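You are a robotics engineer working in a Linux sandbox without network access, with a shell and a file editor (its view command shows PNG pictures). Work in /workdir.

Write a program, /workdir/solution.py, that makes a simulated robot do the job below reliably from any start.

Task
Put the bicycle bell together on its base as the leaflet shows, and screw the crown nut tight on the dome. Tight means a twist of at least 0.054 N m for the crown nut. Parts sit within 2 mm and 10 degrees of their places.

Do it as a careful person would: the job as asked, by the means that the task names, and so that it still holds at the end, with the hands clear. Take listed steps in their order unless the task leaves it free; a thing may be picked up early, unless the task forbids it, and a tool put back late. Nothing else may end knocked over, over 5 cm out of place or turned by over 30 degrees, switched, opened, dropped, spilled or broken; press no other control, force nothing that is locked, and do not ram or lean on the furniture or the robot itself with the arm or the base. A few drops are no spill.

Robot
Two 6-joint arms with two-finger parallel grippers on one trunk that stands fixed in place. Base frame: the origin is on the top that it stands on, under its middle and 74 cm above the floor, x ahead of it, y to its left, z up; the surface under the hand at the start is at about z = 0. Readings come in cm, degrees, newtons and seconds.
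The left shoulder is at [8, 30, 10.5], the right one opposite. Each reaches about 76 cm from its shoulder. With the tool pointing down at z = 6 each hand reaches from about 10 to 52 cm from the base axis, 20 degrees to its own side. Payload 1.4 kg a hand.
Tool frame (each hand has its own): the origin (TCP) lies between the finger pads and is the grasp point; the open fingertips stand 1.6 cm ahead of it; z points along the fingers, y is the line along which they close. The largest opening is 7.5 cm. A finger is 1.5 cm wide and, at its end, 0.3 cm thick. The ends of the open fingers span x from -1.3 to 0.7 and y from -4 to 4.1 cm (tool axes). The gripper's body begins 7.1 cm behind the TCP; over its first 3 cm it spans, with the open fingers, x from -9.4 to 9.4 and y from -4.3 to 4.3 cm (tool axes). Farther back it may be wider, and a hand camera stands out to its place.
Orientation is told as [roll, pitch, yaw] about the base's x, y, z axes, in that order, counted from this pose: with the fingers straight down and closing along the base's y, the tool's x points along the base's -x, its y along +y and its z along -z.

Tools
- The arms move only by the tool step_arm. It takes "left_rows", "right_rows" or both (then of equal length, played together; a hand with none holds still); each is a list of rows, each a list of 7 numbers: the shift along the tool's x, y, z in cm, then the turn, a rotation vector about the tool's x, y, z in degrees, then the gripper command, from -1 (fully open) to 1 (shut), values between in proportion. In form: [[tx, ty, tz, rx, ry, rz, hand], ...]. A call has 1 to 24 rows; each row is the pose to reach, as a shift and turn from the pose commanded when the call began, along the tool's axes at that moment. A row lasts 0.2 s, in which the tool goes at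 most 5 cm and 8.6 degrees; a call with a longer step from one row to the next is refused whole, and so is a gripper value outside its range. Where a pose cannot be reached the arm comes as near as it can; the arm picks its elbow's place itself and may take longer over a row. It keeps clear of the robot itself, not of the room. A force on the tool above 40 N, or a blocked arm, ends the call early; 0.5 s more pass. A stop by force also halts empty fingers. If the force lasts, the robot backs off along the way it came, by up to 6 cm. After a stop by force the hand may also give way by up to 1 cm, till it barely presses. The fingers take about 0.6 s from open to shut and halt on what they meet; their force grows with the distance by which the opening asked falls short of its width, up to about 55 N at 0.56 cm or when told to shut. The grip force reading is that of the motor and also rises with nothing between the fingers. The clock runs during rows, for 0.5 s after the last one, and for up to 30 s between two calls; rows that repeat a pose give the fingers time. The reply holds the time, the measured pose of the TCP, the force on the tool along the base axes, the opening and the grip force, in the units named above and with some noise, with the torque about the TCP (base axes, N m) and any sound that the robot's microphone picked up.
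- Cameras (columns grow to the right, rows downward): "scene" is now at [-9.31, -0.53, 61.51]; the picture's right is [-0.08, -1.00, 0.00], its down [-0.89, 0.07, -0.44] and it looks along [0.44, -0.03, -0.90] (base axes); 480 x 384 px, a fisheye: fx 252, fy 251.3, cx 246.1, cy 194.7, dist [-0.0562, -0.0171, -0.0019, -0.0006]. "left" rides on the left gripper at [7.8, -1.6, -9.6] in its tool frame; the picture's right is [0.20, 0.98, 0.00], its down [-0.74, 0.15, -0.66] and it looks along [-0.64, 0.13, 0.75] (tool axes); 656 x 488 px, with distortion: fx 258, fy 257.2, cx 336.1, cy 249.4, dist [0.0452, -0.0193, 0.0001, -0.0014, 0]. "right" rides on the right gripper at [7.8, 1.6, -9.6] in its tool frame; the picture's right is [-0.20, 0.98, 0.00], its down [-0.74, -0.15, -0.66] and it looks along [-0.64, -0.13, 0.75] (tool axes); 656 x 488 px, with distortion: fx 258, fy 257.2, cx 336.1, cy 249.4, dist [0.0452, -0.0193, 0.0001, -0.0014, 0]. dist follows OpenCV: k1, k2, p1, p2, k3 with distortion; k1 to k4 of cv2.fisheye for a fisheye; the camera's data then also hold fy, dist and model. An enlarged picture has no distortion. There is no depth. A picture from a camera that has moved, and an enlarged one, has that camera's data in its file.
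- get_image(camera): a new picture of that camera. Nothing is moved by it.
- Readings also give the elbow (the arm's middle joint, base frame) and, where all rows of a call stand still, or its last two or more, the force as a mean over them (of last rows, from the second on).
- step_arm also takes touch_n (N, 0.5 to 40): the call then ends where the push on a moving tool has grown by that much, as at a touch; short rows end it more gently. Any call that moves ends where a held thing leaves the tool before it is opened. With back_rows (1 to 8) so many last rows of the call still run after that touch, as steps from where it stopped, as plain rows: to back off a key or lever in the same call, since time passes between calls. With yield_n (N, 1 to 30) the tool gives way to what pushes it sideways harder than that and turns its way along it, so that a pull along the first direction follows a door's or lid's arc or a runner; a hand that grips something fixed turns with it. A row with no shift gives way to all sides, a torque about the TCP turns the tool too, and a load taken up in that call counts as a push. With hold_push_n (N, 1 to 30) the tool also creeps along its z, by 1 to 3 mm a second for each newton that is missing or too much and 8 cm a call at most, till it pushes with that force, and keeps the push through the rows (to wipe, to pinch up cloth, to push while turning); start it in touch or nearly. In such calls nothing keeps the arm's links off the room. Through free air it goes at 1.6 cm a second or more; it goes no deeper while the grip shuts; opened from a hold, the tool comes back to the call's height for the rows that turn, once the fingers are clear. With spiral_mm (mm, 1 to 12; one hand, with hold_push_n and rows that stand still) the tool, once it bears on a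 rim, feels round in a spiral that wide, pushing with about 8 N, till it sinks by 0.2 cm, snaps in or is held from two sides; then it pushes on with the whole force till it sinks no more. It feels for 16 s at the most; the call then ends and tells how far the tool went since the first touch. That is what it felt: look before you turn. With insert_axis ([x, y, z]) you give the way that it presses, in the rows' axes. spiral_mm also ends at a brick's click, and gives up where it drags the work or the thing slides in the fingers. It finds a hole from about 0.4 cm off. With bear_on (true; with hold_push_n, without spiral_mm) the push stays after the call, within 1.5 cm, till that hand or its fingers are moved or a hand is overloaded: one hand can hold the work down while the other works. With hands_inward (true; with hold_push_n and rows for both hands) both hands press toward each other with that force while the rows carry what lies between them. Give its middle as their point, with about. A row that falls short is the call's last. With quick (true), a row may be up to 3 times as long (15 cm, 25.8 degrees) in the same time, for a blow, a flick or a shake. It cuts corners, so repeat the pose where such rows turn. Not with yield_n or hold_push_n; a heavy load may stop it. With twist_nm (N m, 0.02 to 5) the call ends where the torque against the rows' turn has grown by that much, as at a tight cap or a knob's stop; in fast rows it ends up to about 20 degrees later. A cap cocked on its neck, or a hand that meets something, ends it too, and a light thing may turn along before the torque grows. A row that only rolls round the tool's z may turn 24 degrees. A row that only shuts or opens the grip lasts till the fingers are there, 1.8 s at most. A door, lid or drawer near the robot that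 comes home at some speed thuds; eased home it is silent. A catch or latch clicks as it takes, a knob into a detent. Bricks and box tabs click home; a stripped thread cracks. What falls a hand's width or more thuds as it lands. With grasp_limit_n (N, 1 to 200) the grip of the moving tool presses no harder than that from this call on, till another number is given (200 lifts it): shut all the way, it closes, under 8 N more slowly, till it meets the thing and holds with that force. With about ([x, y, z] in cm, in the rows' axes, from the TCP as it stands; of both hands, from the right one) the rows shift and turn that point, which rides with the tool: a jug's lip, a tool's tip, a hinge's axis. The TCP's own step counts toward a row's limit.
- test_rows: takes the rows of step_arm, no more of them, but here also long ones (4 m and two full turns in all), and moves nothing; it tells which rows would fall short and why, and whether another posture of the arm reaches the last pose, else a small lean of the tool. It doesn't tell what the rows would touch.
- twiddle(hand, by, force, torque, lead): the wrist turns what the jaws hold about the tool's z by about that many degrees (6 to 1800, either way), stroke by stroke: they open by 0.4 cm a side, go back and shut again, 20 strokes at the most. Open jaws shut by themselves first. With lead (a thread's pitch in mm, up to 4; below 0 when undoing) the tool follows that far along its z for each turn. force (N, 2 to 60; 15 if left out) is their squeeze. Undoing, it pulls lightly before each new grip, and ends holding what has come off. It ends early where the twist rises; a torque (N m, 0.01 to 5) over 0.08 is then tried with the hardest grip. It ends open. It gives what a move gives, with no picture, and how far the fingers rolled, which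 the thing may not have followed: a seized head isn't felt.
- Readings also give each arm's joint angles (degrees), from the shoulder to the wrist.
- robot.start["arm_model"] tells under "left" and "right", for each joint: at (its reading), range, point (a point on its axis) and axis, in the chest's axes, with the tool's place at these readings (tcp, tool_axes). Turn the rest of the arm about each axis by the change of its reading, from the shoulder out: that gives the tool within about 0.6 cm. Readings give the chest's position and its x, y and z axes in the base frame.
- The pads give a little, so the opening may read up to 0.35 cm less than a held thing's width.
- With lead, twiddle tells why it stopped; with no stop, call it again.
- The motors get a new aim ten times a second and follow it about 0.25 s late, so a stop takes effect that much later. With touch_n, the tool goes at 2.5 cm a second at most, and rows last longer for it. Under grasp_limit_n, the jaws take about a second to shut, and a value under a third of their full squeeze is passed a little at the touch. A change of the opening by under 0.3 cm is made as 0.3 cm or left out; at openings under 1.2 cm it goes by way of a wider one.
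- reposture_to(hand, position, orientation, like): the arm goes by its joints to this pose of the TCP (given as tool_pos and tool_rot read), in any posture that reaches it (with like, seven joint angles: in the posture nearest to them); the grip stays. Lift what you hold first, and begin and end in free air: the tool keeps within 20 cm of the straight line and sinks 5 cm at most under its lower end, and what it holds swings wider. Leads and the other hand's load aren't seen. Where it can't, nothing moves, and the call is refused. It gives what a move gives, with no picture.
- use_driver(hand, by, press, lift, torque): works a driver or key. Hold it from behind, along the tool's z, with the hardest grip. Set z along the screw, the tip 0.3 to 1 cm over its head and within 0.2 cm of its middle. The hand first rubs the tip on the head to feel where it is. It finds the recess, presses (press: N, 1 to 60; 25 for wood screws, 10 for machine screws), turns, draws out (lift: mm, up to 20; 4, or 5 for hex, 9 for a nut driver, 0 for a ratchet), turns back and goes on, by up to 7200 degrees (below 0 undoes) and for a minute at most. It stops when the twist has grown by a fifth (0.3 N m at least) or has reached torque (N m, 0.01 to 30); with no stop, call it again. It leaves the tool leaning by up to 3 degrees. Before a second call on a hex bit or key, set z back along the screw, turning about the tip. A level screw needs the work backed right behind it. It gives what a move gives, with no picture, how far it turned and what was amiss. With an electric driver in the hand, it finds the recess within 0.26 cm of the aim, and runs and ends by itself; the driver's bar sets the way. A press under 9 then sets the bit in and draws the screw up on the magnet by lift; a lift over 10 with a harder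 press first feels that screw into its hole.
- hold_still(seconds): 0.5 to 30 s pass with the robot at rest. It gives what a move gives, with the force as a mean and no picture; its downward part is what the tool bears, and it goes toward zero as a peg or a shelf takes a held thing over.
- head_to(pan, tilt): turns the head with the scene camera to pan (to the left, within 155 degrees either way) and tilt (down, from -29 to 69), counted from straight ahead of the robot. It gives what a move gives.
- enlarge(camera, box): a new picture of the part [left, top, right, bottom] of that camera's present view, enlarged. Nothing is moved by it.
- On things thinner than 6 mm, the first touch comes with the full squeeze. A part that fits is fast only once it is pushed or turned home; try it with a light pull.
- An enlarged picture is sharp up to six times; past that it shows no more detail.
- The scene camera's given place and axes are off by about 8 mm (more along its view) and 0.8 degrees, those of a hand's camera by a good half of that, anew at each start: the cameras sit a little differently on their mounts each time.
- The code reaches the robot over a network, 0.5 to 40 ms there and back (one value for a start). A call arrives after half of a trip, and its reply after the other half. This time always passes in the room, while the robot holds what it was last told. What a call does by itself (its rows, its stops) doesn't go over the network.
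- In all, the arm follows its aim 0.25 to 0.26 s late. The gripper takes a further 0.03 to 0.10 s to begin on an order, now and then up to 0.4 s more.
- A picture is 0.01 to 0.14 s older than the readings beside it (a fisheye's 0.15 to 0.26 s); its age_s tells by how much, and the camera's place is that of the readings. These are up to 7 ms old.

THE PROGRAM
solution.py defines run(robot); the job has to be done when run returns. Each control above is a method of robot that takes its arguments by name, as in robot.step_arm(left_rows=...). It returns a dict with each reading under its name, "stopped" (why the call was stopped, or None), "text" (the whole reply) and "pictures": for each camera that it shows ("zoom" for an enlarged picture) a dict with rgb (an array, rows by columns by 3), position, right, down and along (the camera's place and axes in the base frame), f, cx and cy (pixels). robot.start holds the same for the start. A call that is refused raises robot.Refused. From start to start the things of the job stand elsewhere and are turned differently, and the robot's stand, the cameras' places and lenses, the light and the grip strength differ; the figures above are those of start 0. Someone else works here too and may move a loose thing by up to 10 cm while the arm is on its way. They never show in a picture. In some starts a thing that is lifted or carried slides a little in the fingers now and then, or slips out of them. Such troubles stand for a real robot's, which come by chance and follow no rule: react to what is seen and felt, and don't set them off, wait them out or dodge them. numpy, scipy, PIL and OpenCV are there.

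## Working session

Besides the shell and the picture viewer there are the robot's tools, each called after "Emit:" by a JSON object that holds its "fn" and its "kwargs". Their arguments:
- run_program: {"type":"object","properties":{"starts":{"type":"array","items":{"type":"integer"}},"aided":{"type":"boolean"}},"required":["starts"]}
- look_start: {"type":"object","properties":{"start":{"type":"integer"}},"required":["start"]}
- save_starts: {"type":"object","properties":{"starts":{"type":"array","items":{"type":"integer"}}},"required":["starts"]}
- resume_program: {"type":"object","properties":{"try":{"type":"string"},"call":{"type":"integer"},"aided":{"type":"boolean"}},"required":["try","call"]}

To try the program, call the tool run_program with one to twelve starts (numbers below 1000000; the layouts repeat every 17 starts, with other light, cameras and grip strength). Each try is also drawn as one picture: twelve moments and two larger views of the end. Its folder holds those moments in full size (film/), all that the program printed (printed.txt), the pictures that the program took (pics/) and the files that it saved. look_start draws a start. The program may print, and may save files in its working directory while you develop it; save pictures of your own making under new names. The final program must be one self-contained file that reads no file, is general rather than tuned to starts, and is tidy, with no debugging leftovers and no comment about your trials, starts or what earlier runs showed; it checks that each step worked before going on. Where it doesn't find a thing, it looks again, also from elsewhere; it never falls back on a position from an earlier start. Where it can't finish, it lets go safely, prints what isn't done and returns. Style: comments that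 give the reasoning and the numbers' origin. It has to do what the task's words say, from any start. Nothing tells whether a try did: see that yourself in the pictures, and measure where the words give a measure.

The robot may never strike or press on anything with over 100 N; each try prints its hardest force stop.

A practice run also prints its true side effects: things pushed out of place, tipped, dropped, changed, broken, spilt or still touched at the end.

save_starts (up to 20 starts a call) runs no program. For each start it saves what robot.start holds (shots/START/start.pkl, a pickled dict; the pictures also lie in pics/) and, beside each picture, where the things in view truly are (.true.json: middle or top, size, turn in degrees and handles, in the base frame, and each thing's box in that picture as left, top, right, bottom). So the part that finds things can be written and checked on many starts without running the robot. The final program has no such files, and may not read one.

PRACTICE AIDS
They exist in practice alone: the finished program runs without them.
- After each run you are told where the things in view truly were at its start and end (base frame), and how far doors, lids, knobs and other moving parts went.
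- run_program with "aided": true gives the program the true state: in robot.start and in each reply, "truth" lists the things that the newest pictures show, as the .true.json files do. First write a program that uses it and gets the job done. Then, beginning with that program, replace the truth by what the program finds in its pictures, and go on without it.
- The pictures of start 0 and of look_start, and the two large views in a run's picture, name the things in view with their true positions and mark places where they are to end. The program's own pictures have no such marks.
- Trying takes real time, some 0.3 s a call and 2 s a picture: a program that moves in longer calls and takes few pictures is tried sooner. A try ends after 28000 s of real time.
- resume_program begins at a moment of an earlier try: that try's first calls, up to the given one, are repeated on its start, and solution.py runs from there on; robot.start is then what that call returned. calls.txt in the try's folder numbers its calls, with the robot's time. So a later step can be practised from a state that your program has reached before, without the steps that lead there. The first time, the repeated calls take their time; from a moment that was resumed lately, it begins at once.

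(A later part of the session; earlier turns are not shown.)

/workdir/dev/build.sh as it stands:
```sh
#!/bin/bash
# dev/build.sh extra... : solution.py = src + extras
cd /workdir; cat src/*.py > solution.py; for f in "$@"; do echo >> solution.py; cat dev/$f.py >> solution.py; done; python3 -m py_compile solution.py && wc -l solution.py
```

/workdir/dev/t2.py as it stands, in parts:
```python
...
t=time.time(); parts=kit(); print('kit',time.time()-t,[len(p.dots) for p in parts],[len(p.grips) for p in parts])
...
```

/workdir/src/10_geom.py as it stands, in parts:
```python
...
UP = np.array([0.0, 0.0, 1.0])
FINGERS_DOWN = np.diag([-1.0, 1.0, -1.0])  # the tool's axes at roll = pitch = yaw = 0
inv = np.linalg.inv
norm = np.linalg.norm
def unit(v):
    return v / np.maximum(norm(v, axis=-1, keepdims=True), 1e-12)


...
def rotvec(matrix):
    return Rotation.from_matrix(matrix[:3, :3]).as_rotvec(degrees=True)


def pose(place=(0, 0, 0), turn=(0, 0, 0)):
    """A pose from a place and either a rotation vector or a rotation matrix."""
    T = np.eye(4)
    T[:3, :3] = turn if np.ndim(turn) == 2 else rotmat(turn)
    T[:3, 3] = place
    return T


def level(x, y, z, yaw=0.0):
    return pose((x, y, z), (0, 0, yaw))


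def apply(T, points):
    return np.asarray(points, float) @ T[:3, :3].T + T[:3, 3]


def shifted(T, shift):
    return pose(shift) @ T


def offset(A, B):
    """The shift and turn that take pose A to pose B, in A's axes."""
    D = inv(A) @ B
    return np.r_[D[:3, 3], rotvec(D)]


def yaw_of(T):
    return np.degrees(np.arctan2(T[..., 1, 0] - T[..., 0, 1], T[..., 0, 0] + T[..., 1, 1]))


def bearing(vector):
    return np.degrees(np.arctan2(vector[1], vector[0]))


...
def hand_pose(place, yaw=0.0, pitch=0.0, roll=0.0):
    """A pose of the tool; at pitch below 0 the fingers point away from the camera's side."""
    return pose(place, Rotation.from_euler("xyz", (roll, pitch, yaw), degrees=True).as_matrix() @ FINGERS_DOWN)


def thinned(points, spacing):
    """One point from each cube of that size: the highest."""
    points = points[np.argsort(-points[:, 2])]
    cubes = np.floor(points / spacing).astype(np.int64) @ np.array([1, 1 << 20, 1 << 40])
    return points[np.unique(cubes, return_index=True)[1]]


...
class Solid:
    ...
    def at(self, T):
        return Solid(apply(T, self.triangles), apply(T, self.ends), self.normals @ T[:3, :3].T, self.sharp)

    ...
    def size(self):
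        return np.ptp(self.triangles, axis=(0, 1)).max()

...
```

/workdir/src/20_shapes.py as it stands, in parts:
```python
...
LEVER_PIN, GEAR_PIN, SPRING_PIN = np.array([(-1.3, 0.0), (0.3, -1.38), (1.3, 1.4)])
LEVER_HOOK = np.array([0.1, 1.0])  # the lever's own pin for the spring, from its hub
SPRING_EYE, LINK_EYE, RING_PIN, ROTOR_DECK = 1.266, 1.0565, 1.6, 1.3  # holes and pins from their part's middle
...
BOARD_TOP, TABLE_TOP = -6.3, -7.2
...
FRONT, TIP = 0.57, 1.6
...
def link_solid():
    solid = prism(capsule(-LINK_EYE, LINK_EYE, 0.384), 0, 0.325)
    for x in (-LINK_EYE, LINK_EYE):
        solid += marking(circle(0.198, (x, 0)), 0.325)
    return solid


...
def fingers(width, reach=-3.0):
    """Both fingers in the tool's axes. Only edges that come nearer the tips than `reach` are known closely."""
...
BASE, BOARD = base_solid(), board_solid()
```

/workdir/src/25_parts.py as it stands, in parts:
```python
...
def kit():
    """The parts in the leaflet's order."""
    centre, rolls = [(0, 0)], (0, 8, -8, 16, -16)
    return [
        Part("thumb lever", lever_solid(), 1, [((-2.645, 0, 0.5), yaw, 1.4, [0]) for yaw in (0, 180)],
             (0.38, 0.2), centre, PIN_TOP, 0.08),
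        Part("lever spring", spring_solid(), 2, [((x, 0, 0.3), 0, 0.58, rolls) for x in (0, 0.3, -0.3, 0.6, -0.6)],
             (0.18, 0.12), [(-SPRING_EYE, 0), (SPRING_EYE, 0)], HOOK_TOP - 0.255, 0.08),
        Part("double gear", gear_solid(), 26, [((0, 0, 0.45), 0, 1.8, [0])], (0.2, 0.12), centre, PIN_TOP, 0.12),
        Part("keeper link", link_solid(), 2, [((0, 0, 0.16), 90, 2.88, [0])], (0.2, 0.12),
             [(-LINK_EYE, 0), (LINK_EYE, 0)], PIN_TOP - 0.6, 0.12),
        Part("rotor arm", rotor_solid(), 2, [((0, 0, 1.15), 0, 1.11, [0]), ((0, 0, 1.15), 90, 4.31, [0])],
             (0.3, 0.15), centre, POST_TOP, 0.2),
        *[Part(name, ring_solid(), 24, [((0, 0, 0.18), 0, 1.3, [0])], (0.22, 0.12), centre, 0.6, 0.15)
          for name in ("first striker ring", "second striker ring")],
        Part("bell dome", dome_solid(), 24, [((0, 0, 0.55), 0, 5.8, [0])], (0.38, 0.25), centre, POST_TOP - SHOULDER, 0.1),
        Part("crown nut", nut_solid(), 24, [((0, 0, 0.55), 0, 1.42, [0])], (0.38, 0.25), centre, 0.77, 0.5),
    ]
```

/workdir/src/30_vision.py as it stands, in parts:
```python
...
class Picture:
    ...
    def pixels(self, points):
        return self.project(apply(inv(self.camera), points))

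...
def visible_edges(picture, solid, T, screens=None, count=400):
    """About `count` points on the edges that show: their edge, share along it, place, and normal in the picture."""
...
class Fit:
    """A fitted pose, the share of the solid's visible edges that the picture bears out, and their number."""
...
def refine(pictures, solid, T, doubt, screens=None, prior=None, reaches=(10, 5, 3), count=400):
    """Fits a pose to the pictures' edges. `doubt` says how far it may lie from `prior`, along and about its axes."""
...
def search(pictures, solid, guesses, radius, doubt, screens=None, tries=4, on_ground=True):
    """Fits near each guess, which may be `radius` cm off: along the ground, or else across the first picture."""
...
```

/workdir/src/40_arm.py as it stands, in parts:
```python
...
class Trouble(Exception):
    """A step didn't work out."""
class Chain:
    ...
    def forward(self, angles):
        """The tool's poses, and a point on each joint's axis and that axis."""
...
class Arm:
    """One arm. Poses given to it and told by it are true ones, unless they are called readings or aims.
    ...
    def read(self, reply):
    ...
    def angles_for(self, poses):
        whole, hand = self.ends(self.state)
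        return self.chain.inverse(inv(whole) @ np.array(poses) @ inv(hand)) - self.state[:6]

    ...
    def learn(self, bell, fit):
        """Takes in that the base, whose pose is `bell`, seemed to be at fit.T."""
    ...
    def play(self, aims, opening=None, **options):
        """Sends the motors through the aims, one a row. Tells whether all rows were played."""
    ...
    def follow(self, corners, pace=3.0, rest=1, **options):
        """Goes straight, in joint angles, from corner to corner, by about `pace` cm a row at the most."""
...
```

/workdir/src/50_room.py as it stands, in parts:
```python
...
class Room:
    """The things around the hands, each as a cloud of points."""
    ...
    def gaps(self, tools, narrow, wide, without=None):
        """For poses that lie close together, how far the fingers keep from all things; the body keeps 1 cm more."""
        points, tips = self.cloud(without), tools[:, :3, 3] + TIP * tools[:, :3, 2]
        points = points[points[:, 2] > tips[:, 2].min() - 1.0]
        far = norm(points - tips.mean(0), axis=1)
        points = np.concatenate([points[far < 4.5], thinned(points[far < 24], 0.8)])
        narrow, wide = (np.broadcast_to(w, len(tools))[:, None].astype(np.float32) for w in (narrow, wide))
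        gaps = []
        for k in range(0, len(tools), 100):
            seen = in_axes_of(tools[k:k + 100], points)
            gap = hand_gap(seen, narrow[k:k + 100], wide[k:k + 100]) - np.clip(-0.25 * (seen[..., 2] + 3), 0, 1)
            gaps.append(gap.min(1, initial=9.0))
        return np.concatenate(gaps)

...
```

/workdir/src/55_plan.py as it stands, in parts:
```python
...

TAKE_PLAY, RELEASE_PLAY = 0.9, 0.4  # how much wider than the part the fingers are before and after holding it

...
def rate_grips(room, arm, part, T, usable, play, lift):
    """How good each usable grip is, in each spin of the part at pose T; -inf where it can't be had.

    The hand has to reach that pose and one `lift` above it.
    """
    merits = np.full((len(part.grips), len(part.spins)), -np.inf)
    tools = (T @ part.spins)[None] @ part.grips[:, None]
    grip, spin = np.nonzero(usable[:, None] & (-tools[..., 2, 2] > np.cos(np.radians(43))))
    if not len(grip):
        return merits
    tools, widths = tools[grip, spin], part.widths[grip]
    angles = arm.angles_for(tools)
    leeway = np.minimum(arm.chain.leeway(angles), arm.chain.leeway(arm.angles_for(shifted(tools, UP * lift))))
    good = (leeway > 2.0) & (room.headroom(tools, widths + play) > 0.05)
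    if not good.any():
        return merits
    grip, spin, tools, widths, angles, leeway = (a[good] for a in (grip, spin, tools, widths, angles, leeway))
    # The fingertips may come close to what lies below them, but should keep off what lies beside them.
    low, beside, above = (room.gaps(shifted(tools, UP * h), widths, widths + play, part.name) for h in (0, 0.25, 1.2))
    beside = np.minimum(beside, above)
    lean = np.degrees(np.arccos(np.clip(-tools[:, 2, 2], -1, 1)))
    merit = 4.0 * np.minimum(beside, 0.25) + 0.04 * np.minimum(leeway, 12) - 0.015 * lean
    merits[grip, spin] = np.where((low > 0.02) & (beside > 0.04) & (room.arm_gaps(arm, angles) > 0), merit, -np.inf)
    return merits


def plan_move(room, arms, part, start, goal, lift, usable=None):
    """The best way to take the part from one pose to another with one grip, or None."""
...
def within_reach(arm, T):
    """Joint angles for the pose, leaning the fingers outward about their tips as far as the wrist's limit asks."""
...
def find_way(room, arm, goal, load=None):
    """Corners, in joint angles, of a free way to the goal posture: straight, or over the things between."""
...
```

```bash
cd /workdir && python3 - <<'EOF'
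s=open('src/25_parts.py').read()
s=s.replace('''[((0, 0, 0.16), 90, 2.88, [0])], (0.2, 0.12),
''','''
             [((0, 0, 0.16), 90, 2.88, [0])] + [((x, 0, 0.16), 0, 0.77, [0]) for x in (0.9, -0.9)], (0.2, 0.12),
''').replace("link_solid(), 2, \n","link_solid(), 2,\n").replace("(0, 8, -8, 16, -16)","(0, 6, -6, 11, -11)")
open('src/25_parts.py','w').write(s)
s=open('src/55_plan.py').read()
s=s.replace("= 0.9, 0.4 ","= 0.7, 0.4 ").replace("widths + play) > 0.05","widths + play) > 0.03")
open('src/55_plan.py','w').write(s)
s=open('src/50_room.py').read()
s=s.replace("+ 3), 0, 1)","+ 3), 0, 0.5)").replace("keeps 1 cm more","keeps 0.5 cm more")
open('src/50_room.py','w').write(s)
s=open('src/40_arm.py').read()
s+='''
    def move(self, T, pace=2.0, **options):
        """A short move to a true pose, straight in the room."""
        aim = self.chain.forward(self.angles_for(T))[0][0]
        if np.isnan(aim).any():
            raise Trouble(f"the {self.side} hand can't reach {np.round(T[:3, 3], 1)}")
        return self.glide(aim, pace, **options)

    def glide(self, aim, pace=2.0, **options):
        way = offset(self.aim, aim)
        rows = int(max(norm(way[:3]), norm(way[3:]) / 2) / pace) + 1
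        aims = [self.aim @ pose(way[:3] * k / rows, way[3:] * k / rows) for k in range(1, rows + 1)]
        return self.play(aims + [aim], **options)

    def nudge(self, shift, turn=(0, 0, 0), pivot=None, **options):
        """Moves the aim by so much, along and about the room's axes, whatever the hand's lag behind it."""
        tool = self.tool
        pivot = tool[:3, 3] if pivot is None else pivot
        return self.glide(self.aim @ inv(tool) @ pose(pivot + shift, turn) @ pose(-pivot) @ tool, **options)

    def settle(self, T, point, tolerance=0.03, tries=6):
        """Corrects the aim until the tool's `point` is where pose T has it: friction leaves it about 1 mm off."""
        for attempt in range(tries):
            here = apply(self.tool, point)
            miss, turn = apply(T, point) - here, rotvec(T[:3, :3] @ self.tool[:3, :3].T)
            if norm(miss) < tolerance and norm(turn) < 0.6:
                return True
            self.nudge(miss * (1.0 if attempt == 0 else 0.7), turn * (norm(turn) > 0.4), here)
        return False

    def open_to(self, opening):
        self.play([self.aim] * 3, min(opening, 7.5))

    def grasp(self, force):
        self.play([self.aim] * 3, 0.0, grasp_limit_n=force)
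'''
open('src/40_arm.py','w').write(s)
EOF
python3 dev/t2.py 4 5 | grep -v -e ring -e dome -e nut; python3 dev/t2.py 4 | grep spring
cat > src/60_job.py <<'EOF'


# ----------------------------------------------------------------------------------------------
# The job.
# ----------------------------------------------------------------------------------------------

def note(*words):
    pass


class Job:
    def __init__(self, robot):
        self.robot, self.room, self.parts = robot, Room(), kit()
        self.arms = [Arm(robot, side) for side in ("left", "right")]
        self.bell = None
        self.places, self.fitted = {}, []  # each part's last known pose; the parts that are in

    def other(self, arm):
        return self.arms[1 - self.arms.index(arm)]

    def set_bell(self, T):
        self.bell = self.room.board = T
        dots, pegs = BASE.dots(0.12), BOARD.dots(0.25)
        self.room.clouds["base"] = apply(T, np.r_[dots[dots[:, 2] > -0.3], thinned(dots, 0.4)])
        self.room.clouds["pegs"] = apply(T, pegs[pegs[:, 2] > BOARD_TOP + 0.1])

    def set_place(self, part, T):
        self.places[part] = T
        self.room.clouds[part.name] = apply(T, part.dots)

    def screens(self, near=None, without=None):
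        """What may hide a thing from a camera: the fingers, and the parts near it."""
        solid = fingers(self.arms[0].width).at(self.arms[0].tool) + fingers(self.arms[1].width).at(self.arms[1].tool)
        for part, T in self.places.items():
            if part is not without and norm(T[:3, 3] - near) < 8:
                solid += part.solid.at(T)
        return solid

    def travel(self, arm, goal, load=None):
        if not arm.follow(find_way(self.room, arm, goal, load)):
            raise Trouble(f"the {arm.side} hand was stopped on its way")

    def park(self, arm):
        if np.abs(arm.angles - arm.chain.rest).max() > 2:
            self.travel(arm, arm.chain.rest)

    def find_fingers(self, arm):
        """Learns where the camera sits on the hand, from the fingers in its picture."""
        arm.open_to(4.9)
        tool = arm.tool
        picture = arm.look(apply(tool, 0.6 * UP), 3.6)
        sight = unit(tool[:3, 3] - picture.camera[:3, 3])
        fit = search([picture], fingers(arm.width), [shifted(tool, sight * d) for d in (-1.2, -0.6, 0, 0.6, 1.2)],
                     1.5, (0.5, 0.5, 0.5, 0.4, 0.15, 0.4), on_ground=False)[0]
        note("fingers", arm.side, fit, tool)
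        if fit.support < 0.55:
            return False
        arm.mount = inv(fit.T) @ picture.camera
        return True

    def sight(self, arm, height=0.5, span=3.6, unsure=False):
        """A picture of the base whose camera is placed by the base in it; the arm learns from it."""
        picture = arm.look(apply(self.bell, height * UP), span)
        if picture is None:
            raise Trouble(f"the base is out of the {arm.side} camera's view")
        screens, fit = self.screens(self.bell[:3, 3]), Fit(self.bell)
        if not unsure:
            fit = search([picture], BASE, [self.bell], 0.5, (0.3, 0.3, 0.3, 0.5, 0.5, 0.5), screens, tries=1)[0]
        if fit.support < 0.6:
            guesses = [self.bell @ level(0, 0, z, yaw) for yaw in (0, -5, 5) for z in (0, -1, 1)]
            fit = search([picture], BASE, guesses, 4.0, (2, 2, 2, 6, 6, 6), screens)[0]
            fit = refine([picture], BASE, fit.T, (2, 2, 2, 6, 6, 6), screens, reaches=(5, 3))
        note("base", arm.side, fit, self.bell, [picture], BASE, screens)
        if fit.support < 0.5:
            raise Trouble("the base isn't where it was")
        arm.learn(self.bell, fit)
        picture.camera = self.bell @ inv(fit.T) @ picture.camera
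        return picture

    def calibrate(self, arm):
        """Looks at the base from several sides, which shows what the arm's readings get wrong."""
        side = np.sign(arm.chain.points[0, 1])
        for x, y, z, yaw, pitch in ((-4, 12, 17, -45, -20), (-9, 4, 16, 0, -15), (0, 10, 16, -90, -15), (-4, 5, 14, -30, -5)):
            T = hand_pose(self.bell[:3, 3] * (1, 1, 0) + (x, side * y, z), side * yaw, pitch)
            self.travel(arm, within_reach(arm, T))
            self.sight(arm, -1.0, 7.0, unsure=True)

    def stand_by(self, arm):
        """Brings a hand to where its camera sees the cup from the side, clear of the other hand."""
        side = np.sign(arm.chain.points[0, 1])
        T = hand_pose(self.bell[:3, 3] * (1, 1, 0) + (-1, side * 22, 15), -side * 90, -15)
        if norm(arm.tool[:3, 3] - T[:3, 3]) > 3:
            arm.opening = 7.5
            self.travel(arm, within_reach(arm, T))

    def seat_of(self, part):
        """Where the part belongs, given how those before it lie."""
        lever, spring, gear, link, rotor, ring, other_ring, dome, nut = self.parts
        if part is spring:
            hook = apply(inv(self.bell) @ self.places[lever], np.r_[LEVER_HOOK, 0])[:2]
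            return self.bell @ level(*(hook + SPRING_PIN) / 2, 0.255, bearing(SPRING_PIN - hook))
        if part in (ring, other_ring):
            along = self.bell @ level(0, 0, ROTOR_DECK, yaw_of(inv(self.bell) @ self.places[rotor]))
            return along @ level(RING_PIN if part is ring else -RING_PIN, 0, 0)
        return self.bell @ {lever: level(*LEVER_PIN, 0), gear: level(*GEAR_PIN, 0),
                            link: level(*(LEVER_PIN + GEAR_PIN) / 2, 0.6, bearing(GEAR_PIN - LEVER_PIN)),
                            rotor: level(0, 0, 0, 90), dome: level(0, 0, 0.29), nut: level(0, 0, 2.43)}[part]

    def examine(self, arm, part, T, radius, doubt, yaws=(0,)):
        """Fits a part that lies near pose T in a new picture of that hand's camera."""
        middle = apply(T, part.solid.middle())
        picture = arm.look(middle, 0.6 * part.solid.size() + radius)
        if picture is None:
            return Fit(T)
        screens = self.screens(middle, part)
        fit = search([picture], part.solid, [T @ level(0, 0, 0, yaw) for yaw in yaws], radius, doubt, screens)[0]
        note("part", part.name, fit, T, [picture], part.solid, screens)
        return fit

    def take(self, part, plan):
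        arm, T = plan.arm, plan.start
        self.park(self.other(arm))
        arm.opening = min(7.5, plan.width + 2.5)
        self.travel(arm, within_reach(arm, shifted(T @ plan.grip, 3 * UP)))
        fit = self.examine(arm, part, T, 1.5, (1, 1, 0.15, 1, 1, 5), (0, -4, 4, -8, 8))
        if fit.support < 0.5:
            raise Trouble(f"the {part.name} isn't where it was seen")
        T = fit.T
        for height in (1.0, 0.0):
            tool = shifted(T @ plan.grip, height * UP)
            arm.move(tool, opening=min(7.5, plan.width + TAKE_PLAY + height))
            arm.settle(tool, TIP * UP, 0.04 + 0.1 * height)
            fit = self.examine(arm, part, T, 0.25, (0.2, 0.2, 0.07, 0.7, 0.7, 2))
            if fit.support > 0.45:
                T = fit.T
        arm.settle(T @ plan.grip, TIP * UP, 0.04)
        held = inv(arm.tool) @ T
        arm.grasp(20)
        note("grasped", arm.width, plan.width, offset(inv(plan.grip), held))
        arm.nudge(1.5 * UP, pace=0.5)
        if abs(arm.width - plan.width) > 0.4:
            raise Trouble(f"the {part.name} isn't in the hand")
        return held

    def watch(self, arm, part, T, doubt, radius=0.3):
        """Fits a part at the base in the pictures of both hands' cameras."""
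        self.set_place(part, T)
        height = np.clip(apply(inv(self.bell) @ T, part.solid.middle())[2], 0.5, 1.8)
        span = 3.6 + (2.0 if part.name in ("bell dome", "crown nut") else 0)
        pictures = [self.sight(hand, height, span) for hand in (arm, self.other(arm))]
        screens = self.screens(T[:3, 3], part) + BASE.at(self.bell)
        fit = search(pictures, part.solid, [T], radius, doubt, screens, tries=3, on_ground=False)[0]
        note("watch", part.name, fit, T, pictures, part.solid, screens)
        return fit
EOF
cat > dev/x3.py <<'EOF'
import pickle,time
np.set_printoptions(precision=2,suppress=True,linewidth=200)
LOGF=open('log.txt','w'); NN=[0]
def log(*a): print(*a,file=LOGF,flush=True)
def bgr(pic,gamma=.7): return np.clip((pic.rgb/255)**gamma*255,0,255).astype(np.uint8)[:,:,::-1].copy()
def note(*w):
    if len(w)>2 and isinstance(w[2],Fit):
        f=w[2]; NN[0]+=1; log(f'#{NN[0]}',w[0],w[1],f'sup {f.support:.2f} n {f.count}',offset(w[3],f.T))
        if len(w)>4 and (w[0]!='base' or f.support<.6):
            for k,pic in enumerate(w[4]):
                im=bgr(pic); P=visible_edges(pic,w[5],f.T,w[6],250)[2]
                for u in np.round(pic.pixels(apply(f.T,P))).astype(int): im[u[1],u[0]]=(0,255,0)
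                cv2.imwrite(f'n{NN[0]:03d}_{k}.jpg',im,[1,93])
            pickle.dump(([(p.camera,p.f,p.centre,p.rgb.astype(np.uint8)) for p in w[4]] if 0 else [(p.camera,p.f,p.centre) for p in w[4]],w[1],f.T,w[3]),open(f'n{NN[0]:03d}.pkl','wb'))
    else: log(*w)
def truth(robot,name): return ([t for t in robot.start['truth'] if t['name']==name]+[None])[0]
def rpy_of(T): return Rotation.from_matrix(T[:3,:3]@FINGERS_DOWN).as_euler('xyz',degrees=True).round(0)
EOF
cat > dev/x4.py <<'EOF'
def insert(J,part,plan,held):
    arm=plan.arm; seat=shifted(plan.goal,-part.drop*UP); J.set_place(part,arm.tool@held); hole=part.holes.mean(0)
    top=3.7-(seat[2,3]-J.bell[2,3])
    J.travel(arm,within_reach(arm,shifted(seat,top*UP)@inv(held)),(part,held)); J.stand_by(J.other(arm))
    def look(doubt=(.15,.15,.1,3,3,3)):
        nonlocal held
        f=J.watch(arm,part,arm.tool@held,doubt); new=inv(arm.tool)@f.T
        log('   at',offset(seat,f.T),'in hand',offset(held,new),'lag',(arm.reading[:3,3]-arm.aim[:3,3]),'F',arm.force,'w',arm.width)
        if f.support>.4: held=new
        return offset(seat,f.T)
    look()
    for k in range(4):
        T=shifted(seat,(part.rise+.12)*UP)@inv(held)
        if k==0: arm.move(T)
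        arm.settle(T,apply(held,hole),.025); e=look()
        if norm(e[:2])<.035 and norm(e[3:])<1.2: break
    for h in sorted(set([max(part.drop,part.rise-.25),*np.arange(part.drop,part.rise-.5,.5)]))[::-1]:
        here=arm.tool@held; arm.nudge(apply(shifted(seat,h*UP),hole)-apply(here,hole)); log('  down to',h); e=look()
        if e[2]>h+.12:
            for r in (.06,.12):
                arm.play([shifted(arm.aim,(r*np.cos(a),r*np.sin(a),-.1)) for a in np.arange(9)*np.pi/4]+[arm.aim]*2); log('  wiggle',r); e=look()
                if e[2]<h+.12: break
            else: break
    if 'nut' in part.name:
        for k in range(4):
            r=J.robot.twiddle(hand=arm.side,by=720,force=15,torque=.07,lead=.7); log(r['text']); arm.read(r); arm.aim=arm.reading; look()
            if r['stopped']: break
    arm.open_to(plan.width+RELEASE_PLAY); T=arm.tool@held
    arm.follow([within_reach(arm,shifted(arm.tool,(top-part.drop)*UP))],pace=1)
    f=J.watch(arm,part,seat,(.1,.1,.2,3,3,8)); log('FINAL',part.name,offset(seat,f.T)); J.set_place(part,f.T)
def run(robot):
    J=Job(robot); b=truth(robot,'bell base')['centre']; W=level(b[0],b[1],7.2); J.set_bell(W)
    def tp(n,z):
        x=truth(robot,n); return None if x is None else level(x['centre'][0],x['centre'][1],x['centre'][2]-z,x['yaw'])
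    starts=[W@level(6.9,13.5,-5.5),tp('lever spring',.3),W@level(-1,13.5,-5.7),W@level(-1,8.5,-5.5),tp('rotor arm',.95),W@level(-6.2,-8.5,-5.5),W@level(-6.2,-13.5,-5.5),tp('bell dome',1.07),tp('crown nut',.5)]
    for p,s in zip(J.parts,starts):
        if s is not None: J.set_place(p,s)
    for a in J.arms: J.find_fingers(a)
    for a in J.arms: J.calibrate(a); J.park(a)
    for p in J.parts:
        if p not in J.places: continue
        G=shifted(J.seat_of(p),p.drop*UP); use=None if 'nut' not in p.name else p.grips[:,2,2]<-.999
        pl=plan_move(J.room,J.arms,p,J.places[p],G,p.rise-p.drop+.3,use)
        if pl is None: log('NO PLAN',p.name); J.places.pop(p) if 'rotor' not in p.name else 0; continue
        log('PLAN',p.name,pl.arm.side,round(pl.merit,2),rpy_of(pl.start@pl.grip),rpy_of(pl.goal@pl.grip),apply(pl.grip,(0.06,0,TIP)))
        held=J.take(p,pl); insert(J,p,pl,held)
EOF
dev/build.sh x3 x4; for s in 2 9 12 13 16 7; do python3 dev/t2.py $s | grep -e start -e NONE; done
```

```text
kit 0.14669346809387207 [1878, 484, 1138, 592, 1862, 448, 448, 1320, 916] [288, 3600, 144, 432, 288, 144, 144, 144, 144]
start 4 [33.0, -2.0, 5.6]
   thumb lever left 2.8 pick [ 0. -5.  0.] place [ 0. -5.  0.] tip [-2.61  0.    0.12] 1.4 0.1 s
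   double gear right 2.78 pick [  0.   0. -55.] place [  0.   0. -69.] tip [0.   0.   0.25] 1.8 1.2 s
   keeper link right 1.97 pick [0. 0. 0.] place [  0.   0. -41.] tip [ 0.9   0.   -0.04] 0.77 0.3 s
   rotor arm right 2.55 pick [  0.  -5. 156.] place [ 0. -5. 90.] tip [0.03 0.   0.85] 1.11 0.1 s
start 5 [33.0, -12.0, 5.7]
   thumb lever right 2.81 pick [ 0. -5.  0.] place [ 0. -5.  0.] tip [-2.61  0.    0.12] 1.4 0.1 s
   double gear right 2.96 pick [0. 0. 0.] place [ 0.  0. 97.] tip [0.   0.   0.25] 1.8 1.1 s
   keeper link right 2.52 pick [ 0.  5. 90.] place [-0.  5. 49.] tip [-0.   -0.01  0.04] 2.88 0.2 s
   rotor arm right 2.8 pick [ 0. -5. 45.] place [ 0. -5. 90.] tip [0.03 0.   0.85] 1.11 0.1 s
   lever spring left 1.74 pick [-6.  5. 41.] place [-6.  5.  9.] tip [ 0.59 -0.01  0.18] 0.58 0.4 s
1191 solution.py
start 2 [33.0, -7.0, 5.6]
start 9 [28.0, -7.0, 5.7]
   lever spring NONE [38.8  7.7  0. ]
start 12 [33.0, -2.0, 5.7]
start 13 [33.0, -2.0, 5.7]
start 16 [23.0, 3.0, 5.7]
   rotor arm NONE [ 6.8  -4.6   0.05]
start 7 [33.0, 8.0, 5.7]
```

Emit:
{"fn": "run_program", "kwargs": {"starts": [12,2], "aided": true}}

```text
start 12: the program crashed; ended at 189 s after 179 calls; force stops 0; side effects: none; picture: runs/011_start12/film.png
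truly, at the start (base frame, cm): thumb lever middle [38.7, 11.5, 2.2], turned -90.0 degrees; lever spring middle [41.8, -13.4, 1.2], turned -153.0 degrees; rotor arm middle [25.0, 3.6, 1.9], turned -158.0 degrees; bell dome middle [31.6, -23.5, 1.1], turned 118.0 degrees; crown nut middle [42.9, -8.2, 1.4], turned -7.0 degrees; bell leaflet middle [57.0, -9.3, 13.3], turned -89.0 degrees; bell base middle [33.0, -2.0, 5.7], turned -90.0 degrees; bell board middle [33.0, -2.0, 1.0], turned -90.0 degrees
truly, at the end (base frame, cm): thumb lever middle [30.9, -2.0, 7.6], turned -90.0 degrees; lever spring middle [33.0, -0.1, 7.4], turned -172.0 degrees; double gear middle [32.0, 11.5, 1.8], turned -90.0 degrees; keeper link middle [32.0, 6.5, 1.9], turned 0.0 degrees; rotor arm middle [25.0, 3.6, 1.9], turned -158.0 degrees; striker ring middle [26.8, -10.5, 1.9], turned -90.0 degrees; striker ring middle [26.8, -15.5, 1.9], turned -90.0 degrees; bell dome middle [31.6, -23.5, 1.1], turned 118.0 degrees; bell base middle [33.0, -2.0, 5.7], turned -90.0 degrees; bell board middle [33.0, -2.0, 1.0], turned -90.0 degrees; bell leaflet middle [57.0, -9.3, 13.3], turned -89.0 degrees
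Traceback (most recent call last):
  File "solution.py", line 1191, in run
    held=J.take(p,pl); insert(J,p,pl,held)
  File "solution.py", line 1114, in take
    raise Trouble(f"the {part.name} isn't in the hand")
<run_path>.Trouble: the double gear isn't in the hand

start 2: the program crashed; ended at 55 s after 43 calls; force stops 0; side effects: none; picture: runs/011_start2/film.png
truly, at the start (base frame, cm): thumb lever middle [38.7, 6.5, 2.2], turned -90.0 degrees; lever spring middle [42.2, 14.9, 0.3], turned 38.0 degrees; rotor arm middle [20.5, -11.0, 1.0], turned -133.0 degrees; bell dome middle [36.4, -18.5, 2.0], turned -56.0 degrees; crown nut middle [32.1, -26.5, 0.5], turned -144.0 degrees; bell base middle [33.0, -7.0, 5.6], turned -90.0 degrees; bell board middle [33.0, -7.0, 1.0], turned -90.0 degrees; bell leaflet middle [56.7, -4.8, 13.3], turned -93.0 degrees; inner tube box middle [44.0, 70.0, -4.8], turned -97.0 degrees
truly, at the end (base frame, cm): thumb lever middle [37.6, 2.8, 1.4], turned -90.0 degrees; lever spring middle [42.2, 14.9, 0.3], turned 38.0 degrees; rotor arm middle [20.5, -11.0, 1.0], turned -133.0 degrees; bell dome middle [36.4, -18.5, 2.0], turned -56.0 degrees; crown nut middle [32.1, -26.5, 0.5], turned -144.0 degrees; bell base middle [33.0, -7.0, 5.7], turned -90.0 degrees; bell board middle [33.0, -7.0, 1.0], turned -90.0 degrees; bell leaflet middle [56.7, -4.8, 13.3], turned -93.0 degrees
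Traceback (most recent call last):
  File "solution.py", line 1191, in run
    held=J.take(p,pl); insert(J,p,pl,held)
                       ~~~~~~^^^^^^^^^^^^^
  File "solution.py", line 1149, in insert
    J.travel(arm,within_reach(arm,shifted(seat,top*UP)@inv(held)),(part,held)); J.stand_by(J.other(arm))
    ~~~~~~~~^^^^^^^^^^^^^^^^^^^^^^^^^^^^^^^^^^^^^^^^^^^^^^^^^^^^^^^^^^^^^^^^^^
  File "solution.py", line 1013, in travel
    raise Trouble(f"the {arm.side} hand was stopped on its way")
<run_path>.Trouble: the left hand was stopped on its way
```

```bash
cd /workdir && grep -v ' base ' runs/011_start12/log.txt | cut -c1-200 | head -90
```

```text
#1 fingers left sup 0.89 n 298 [ 0.02 -0.23  0.21  0.21 -0.11  0.02]
#2 fingers right sup 0.80 n 290 [ 0.45  0.4  -0.72 -0.23 -0.14  0.54]
PLAN thumb lever left 2.8 [ 0. -5.  0.] [ 0. -5.  0.] [-2.61  0.    0.12]
#11 part thumb lever sup 0.79 n 244 [-0.4   0.06  0.07 -0.03  0.31  0.08]
#12 part thumb lever sup 0.79 n 237 [-0.04 -0.08  0.05 -0.07 -0.03 -0.16]
#13 part thumb lever sup 0.79 n 208 [ 0.1   0.12  0.03 -0.04 -0.06  0.12]
grasped 1.35 1.4 [-0.02 -0.03  0.   -0.09 -0.08  0.02]
#16 watch thumb lever sup 0.66 n 346 [-0.14 -0.02 -0.04 -0.25  0.11  0.38]
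   at [-0.13 -0.12  3.7  -0.36  0.07  0.31] in hand [-0.05  0.03  0.03 -0.52  0.22  0.6 ] lag [ 0.01 -0.09  0.04] F [-0.3 -0.1  1.2] w 1.35
#19 watch thumb lever sup 0.70 n 349 [ 0.13 -0.01 -0.12  1.28 -0.4  -0.28]
   at [ 0.24 -0.06  0.97  1.39 -0.41 -0.16] in hand [ 0.06  0.02 -0.08  1.34 -0.27 -0.3 ] lag [ 0.08 -0.05  0.02] F [ 1.6 -2.9  1. ] w 1.35
#22 watch thumb lever sup 0.68 n 358 [-0.03 -0.06 -0.    0.77 -0.09 -0.15]
   at [ 0.02 -0.03  1.06  0.88 -0.21 -0.25] in hand [ 0.01  0.   -0.01  0.75 -0.02 -0.09] lag [-0.01  0.01  0.01] F [ 0.6 -1.6  1. ] w 1.35
#25 watch thumb lever sup 0.74 n 341 [-0.   -0.    0.01 -1.66  0.1   0.25]
   at [ 0.01  0.04  1.05 -1.47  0.34  0.15] in hand [-0.01 -0.01  0.04 -1.66  0.17  0.25] lag [-0.01  0.08 -0.03] F [-1.3  1.1 -0.1] w 1.35
#28 watch thumb lever sup 0.74 n 349 [ 0.13  0.08 -0.01  0.63 -0.19  0.17]
   at [ 0.09  0.04  1.06  0.45 -0.13  0.27] in hand [-0.    0.   -0.    0.63 -0.21 -0.02] lag [-0.02 -0.03 -0.01] F [1.1 0.3 0.2] w 1.35
  down to 0.69
#31 watch thumb lever sup 0.77 n 345 [ 0.02 -0.02  0.03 -0.49  0.2  -0.04]
   at [ 0.02 -0.01  0.76 -0.03  0.18  0.22] in hand [-0.   -0.    0.01 -0.47  0.29 -0.05] lag [-0.02 -0.01  0.04] F [-0.4 -0.6  0.1] w 1.35
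  down to 0.08
#34 watch thumb lever sup 0.73 n 313 [ 0.02  0.05 -0.04  0.18  0.02 -0.02]
   at [0.   0.02 0.01 0.15 0.23 0.17] in hand [ 0.02  0.   -0.02  0.19 -0.   -0.05] lag [-0.03 -0.04  0.01] F [ 0.3 -0.7  0.7] w 1.35
#37 watch thumb lever sup 0.81 n 418 [-0.    0.02 -0.01 -0.07  0.08  0.23]
FINAL thumb lever [-0.    0.02 -0.01 -0.07  0.08  0.23]
PLAN lever spring right 1.49 [-6. -5. 27.] [-6. -5.  9.] [ 0.01 -0.01  0.18]
#38 part lever spring sup 0.83 n 328 [-0.27  0.29  0.04 -0.11  0.97 -0.21]
#39 part lever spring sup 0.78 n 325 [-0.08 -0.04  0.02  0.71 -0.02 -0.12]
#40 part lever spring sup 0.71 n 316 [-0.06  0.   -0.03 -0.14  1.83  0.02]
grasped 0.51 0.58 [-0.1   0.01  0.05 -0.01  0.21 -0.03]
#43 watch lever spring sup 0.62 n 450 [-0.06 -0.01 -0.1  -3.05  0.61 -0.33]
   at [-0.17 -0.01  3.28 -2.17 -0.44 -0.06] in hand [-0.07  0.02  0.12 -3.09  1.   -0.33] lag [-0.11 -0.02 -0.06] F [2.  2.1 1. ] w 0.51
#46 watch lever spring sup 0.64 n 435 [ 0.13  0.01  0.09 -2.58  1.66 -0.41]
   at [ 0.12  0.02  0.74 -2.38  1.55 -0.51] in hand [-0.06 -0.    0.08 -2.55  2.06 -0.4 ] lag [-0.2  -0.14  0.2 ] F [1.9 2.  4.4] w 0.51
#49 watch lever spring sup 0.61 n 429 [ 0.12  0.03  0.1  -0.38  1.4   0.38]
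   at [ 0.11  0.04  0.72 -0.57  1.19  0.21] in hand [-0.01  0.01  0.08 -0.37  1.64  0.35] lag [-0.1  -0.04  0.28] F [0.8 0.9 7.1] w 0.51
#52 watch lever spring sup 0.61 n 428 [ 0.11 -0.02  0.07 -1.26  1.75 -0.2 ]
   at [ 0.09  0.04  0.73 -1.23  1.89 -0.32] in hand [-0.02 -0.01  0.03 -1.37  1.95 -0.12] lag [-0.06  0.21  0.55] F [-1.1 -0.4  7.4] w 0.51
#55 watch lever spring sup 0.63 n 420 [0.06 0.06 0.12 1.25 1.13 0.09]
   at [0.06 0.1  0.76 1.12 1.29 0.2 ] in hand [-0.04  0.01  0.08  1.13  1.37  0.09] lag [0.09 0.38 0.78] F [ 0.6  0.2 13.7] w 0.51
  down to 0.245
#58 watch lever spring sup 0.63 n 420 [0.06 0.02 0.13 0.61 1.81 0.18]
   at [0.06 0.13 0.73 2.27 2.58 0.43] in hand [-0.01 -0.    0.01  0.56  2.07  0.17] lag [0.12 0.5  1.14] F [-0.2  1.9 21.9] w 0.51
  wiggle 0.06
#61 watch lever spring sup 0.64 n 419 [-0.05  0.02  0.01 -2.37  1.76 -0.36]
   at [ 0.04  0.14  0.71 -0.12  4.26  0.26] in hand [-0.02 -0.01  0.03 -2.38  1.75 -0.37] lag [0.15 0.5  1.11] F [-1.8 -0.4 19.5] w 0.51
  wiggle 0.12
#64 watch lever spring sup 0.62 n 413 [-0.06  0.06  0.01 -0.29  0.24  0.06]
   at [ 0.01  0.16  0.73 -0.41  4.62  0.33] in hand [-0.04 -0.    0.05 -0.28  0.25 -0.01] lag [0.19 0.47 1.12] F [-1.7 -1.  17. ] w 0.51
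#67 watch lever spring sup 0.43 n 465 [ 0.    0.15 -0.09 10.48 -0.08  0.44]
FINAL lever spring [ 0.    0.15 -0.09 10.48 -0.08  0.44]
PLAN double gear right 2.71 [  0.   5. -55.] [ -0.   5. -69.] [-0.02  0.    0.25]
#68 part double gear sup 0.88 n 306 [-0.58 -0.42  0.93  0.07  0.73  7.22]
#69 part double gear sup 0.87 n 297 [-0.05 -0.06 -0.03 -0.01  0.11  0.08]
#70 part double gear sup 0.85 n 294 [ 0.06 -0.02 -0.03  0.07  0.2  -0.16]
grasped 0.0 1.8 [ 0.01  0.11  0.15  0.03  0.18 -0.04]
```

```bash
cd /workdir && cat > dev/x5.py <<'EOF'
def run(robot):
    J=Job(robot); b=truth(robot,'bell base')['centre']; W=level(b[0],b[1],7.2); J.set_bell(W)
    A=J.arms[1]; J.find_fingers(A); J.calibrate(A); w=4.0; A.open_to(w)
    top=apply(W,(0,0,3.2)); yaw=-40; R=hand_pose((0,0,0),yaw)[:3,:3]
    def tool_for(p): return pose(top-R@np.array(p,float),R)   # post top at tool point p
    def probe(name,p0,d):
        d=np.array(d,float); T=tool_for(p0)
        A.follow([within_reach(A,shifted(T,UP*(TIP+.8-p0[2])))]); A.move(T); A.settle(T,UP*TIP,.05); lag0=A.reading[:3,3]-A.aim[:3,3]
        for k in range(14):
            A.nudge(-R@d*.12); lag=(A.reading[:3,3]-A.aim[:3,3]-lag0)@(R@d)
            if lag>.3: break
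        pic=J.sight(A); tool=pic.camera@inv(A.mount); p=apply(inv(tool),top); ax=inv(tool)[:3,2]
        log('PROBE',name,'h',round(TIP-p[2],2),'x',round(p[0],2),'u',round(abs(p[1])-A.width/2,2),'lag',round(lag,2),'F',A.force,'axis',ax)
        A.move(T); A.follow([within_reach(A,shifted(T,UP*(TIP+.8-p0[2])))])
    for h in (.25,.6,1.,1.4,1.8,2.15): probe('outer',(0,w/2+.2+.35+.35*h+.3,TIP-h),(0,-1,0))
    for h in (1.4,2.15): probe('outer back',(-.8*h+.1,w/2+.2+.35+.35*h+.3,TIP-h),(0,-1,0))
    for h in (.3,1.,2.1): probe('inner',(0,w/2-.6,TIP-h),(0,1,0))
    for h in (.25,1.,2.1): probe('front',(1.5,w/2+.15+.1*h,TIP-h),(-1,0,0))
    for h in (.25,.6,1.2,2.1): probe('back',(-1.6-.9*h,w/2+.15+.1*h,TIP-h),(1,0,0))
    for x in (-.3,.1,.45): probe('tip',(x,w/2+.15,TIP+.5),(0,0,-1))
EOF
dev/build.sh x3 x5
```

```text
1165 solution.py
```

Emit:
{"fn": "run_program", "kwargs": {"starts": [12], "aided": true}}

```text
start 12: the program ran to its end; ended at 345 s after 372 calls; force stops 0; side effects: none; picture: runs/012_start12/film.png
truly, at the start (base frame, cm): thumb lever middle [38.7, 11.5, 2.2], turned -90.0 degrees; lever spring middle [41.8, -13.4, 1.2], turned -153.0 degrees; rotor arm middle [25.0, 3.6, 1.9], turned -158.0 degrees; bell dome middle [31.6, -23.5, 1.1], turned 118.0 degrees; crown nut middle [42.9, -8.2, 1.4], turned -7.0 degrees; bell leaflet middle [57.0, -9.3, 13.3], turned -89.0 degrees; bell base middle [33.0, -2.0, 5.7], turned -90.0 degrees; bell board middle [33.0, -2.0, 1.0], turned -90.0 degrees
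truly, at the end (base frame, cm): thumb lever middle [38.7, 11.5, 2.2], turned -90.0 degrees; lever spring middle [41.8, -13.4, 1.2], turned -153.0 degrees; keeper link middle [32.0, 6.5, 1.9], turned 0.0 degrees; rotor arm middle [25.0, 3.6, 1.9], turned -158.0 degrees; striker ring middle [26.8, -10.5, 1.9], turned -90.0 degrees; striker ring middle [26.8, -15.5, 1.9], turned -90.0 degrees; bell dome middle [31.6, -23.5, 1.1], turned 118.0 degrees; bell base middle [33.0, -2.0, 5.7], turned -90.0 degrees; bell board middle [33.0, -2.0, 1.0], turned -90.0 degrees; bell leaflet middle [57.0, -9.3, 13.3], turned -89.0 degrees
```

```bash
cd /workdir && grep PROBE runs/012_start12/log.txt | cut -c1-200; grep ' base ' runs/012_start12/log.txt | tail -22 | cut -c1-80 | awk 'NR%4==0'
```

```text
PROBE outer h 0.38 x -0.03 u 0.55 lag 0.39 F [-1.6 -1.2  1.2] axis [-0.   -0.01 -1.  ]
PROBE outer h 0.63 x -0.01 u 0.6 lag 0.33 F [-1.1 -1.7 -0.3] axis [-0.   -0.01 -1.  ]
PROBE outer h 1.05 x -0.03 u 0.67 lag 0.31 F [-1.4 -3.  -1. ] axis [-0.   -0.01 -1.  ]
PROBE outer h 1.31 x 0.05 u 0.71 lag 0.34 F [-1.5 -2.3  1.1] axis [-0.   -0.01 -1.  ]
PROBE outer h 1.82 x 0.03 u 0.81 lag 0.41 F [-0.9 -2.4 -0.8] axis [-0.   -0.01 -1.  ]
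PROBE outer h 2.06 x 0.02 u 0.85 lag 0.31 F [-1.6 -1.3 -1. ] axis [-0.   -0.01 -1.  ]
PROBE outer back h 1.38 x -1.05 u 0.73 lag 0.38 F [-2.7 -1.7  0.2] axis [-0.   -0.01 -1.  ]
PROBE outer back h 2.02 x -1.6 u 0.85 lag 0.32 F [-1.1 -1.3 -1.1] axis [-0.   -0.01 -1.  ]
PROBE inner h 0.32 x -0.11 u -0.17 lag 0.36 F [1.6 1.9 0.7] axis [-0.    0.02 -1.  ]
PROBE inner h 0.98 x -0.09 u -0.23 lag 0.36 F [1.8 1.6 0.6] axis [-0.    0.01 -1.  ]
PROBE inner h 2.15 x -0.1 u -0.23 lag 0.37 F [ 2.   2.4 -0.1] axis [-0.    0.01 -1.  ]
PROBE front h 0.36 x 0.83 u 0.07 lag 0.32 F [ 2.1 -0.6  1.2] axis [-0.02 -0.01 -1.  ]
PROBE front h 1.03 x 0.89 u 0.23 lag 0.34 F [ 0.5 -2.  -1.1] axis [-0.02  0.   -1.  ]
PROBE front h 2.27 x 0.9 u 0.4 lag 0.36 F [ 3.1 -1.1 -1. ] axis [-0.01 -0.   -1.  ]
PROBE back h 0.18 x -0.91 u 0.06 lag 0.34 F [-0.9 -1.2 -1.1] axis [ 0.01  0.   -1.  ]
PROBE back h 0.48 x -1.18 u 0.23 lag 0.35 F [-1.2  1.1  0.6] axis [ 0.02  0.   -1.  ]
PROBE back h 1.12 x -1.78 u 0.31 lag 0.3 F [-0.7  1.2  1.1] axis [ 0.01  0.   -1.  ]
PROBE back h 2.08 x -2.65 u 0.4 lag 0.32 F [-2.7  0.2 -0.2] axis [ 0.02  0.   -1.  ]
PROBE tip h -0.14 x -0.27 u 0.13 lag 0.31 F [-0.3 -0.5  6.4] axis [ 0.    0.01 -1.  ]
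PROBE tip h -0.14 x 0.06 u 0.15 lag 0.36 F [1.6 0.5 5.5] axis [ 0.    0.01 -1.  ]
PROBE tip h -0.14 x 0.36 u 0.14 lag 0.39 F [1.2 0.3 9.6] axis [ 0.01  0.01 -1.  ]
#8 base right sup 0.85 n 204 [-0.05  0.04  0.01 -0.    0.    0.07]
#12 base right sup 0.86 n 193 [ 0.02 -0.01  0.01  0.08 -0.03  0.04]
#16 base right sup 0.82 n 206 [ 0.   -0.14  0.05 -0.07  0.06 -0.07]
#20 base right sup 0.84 n 204 [ 0.11 -0.13 -0.02 -0.09 -0.08 -0.19]
#24 base right sup 0.83 n 212 [-0.01 -0.02 -0.07 -0.09  0.05  0.05]
```

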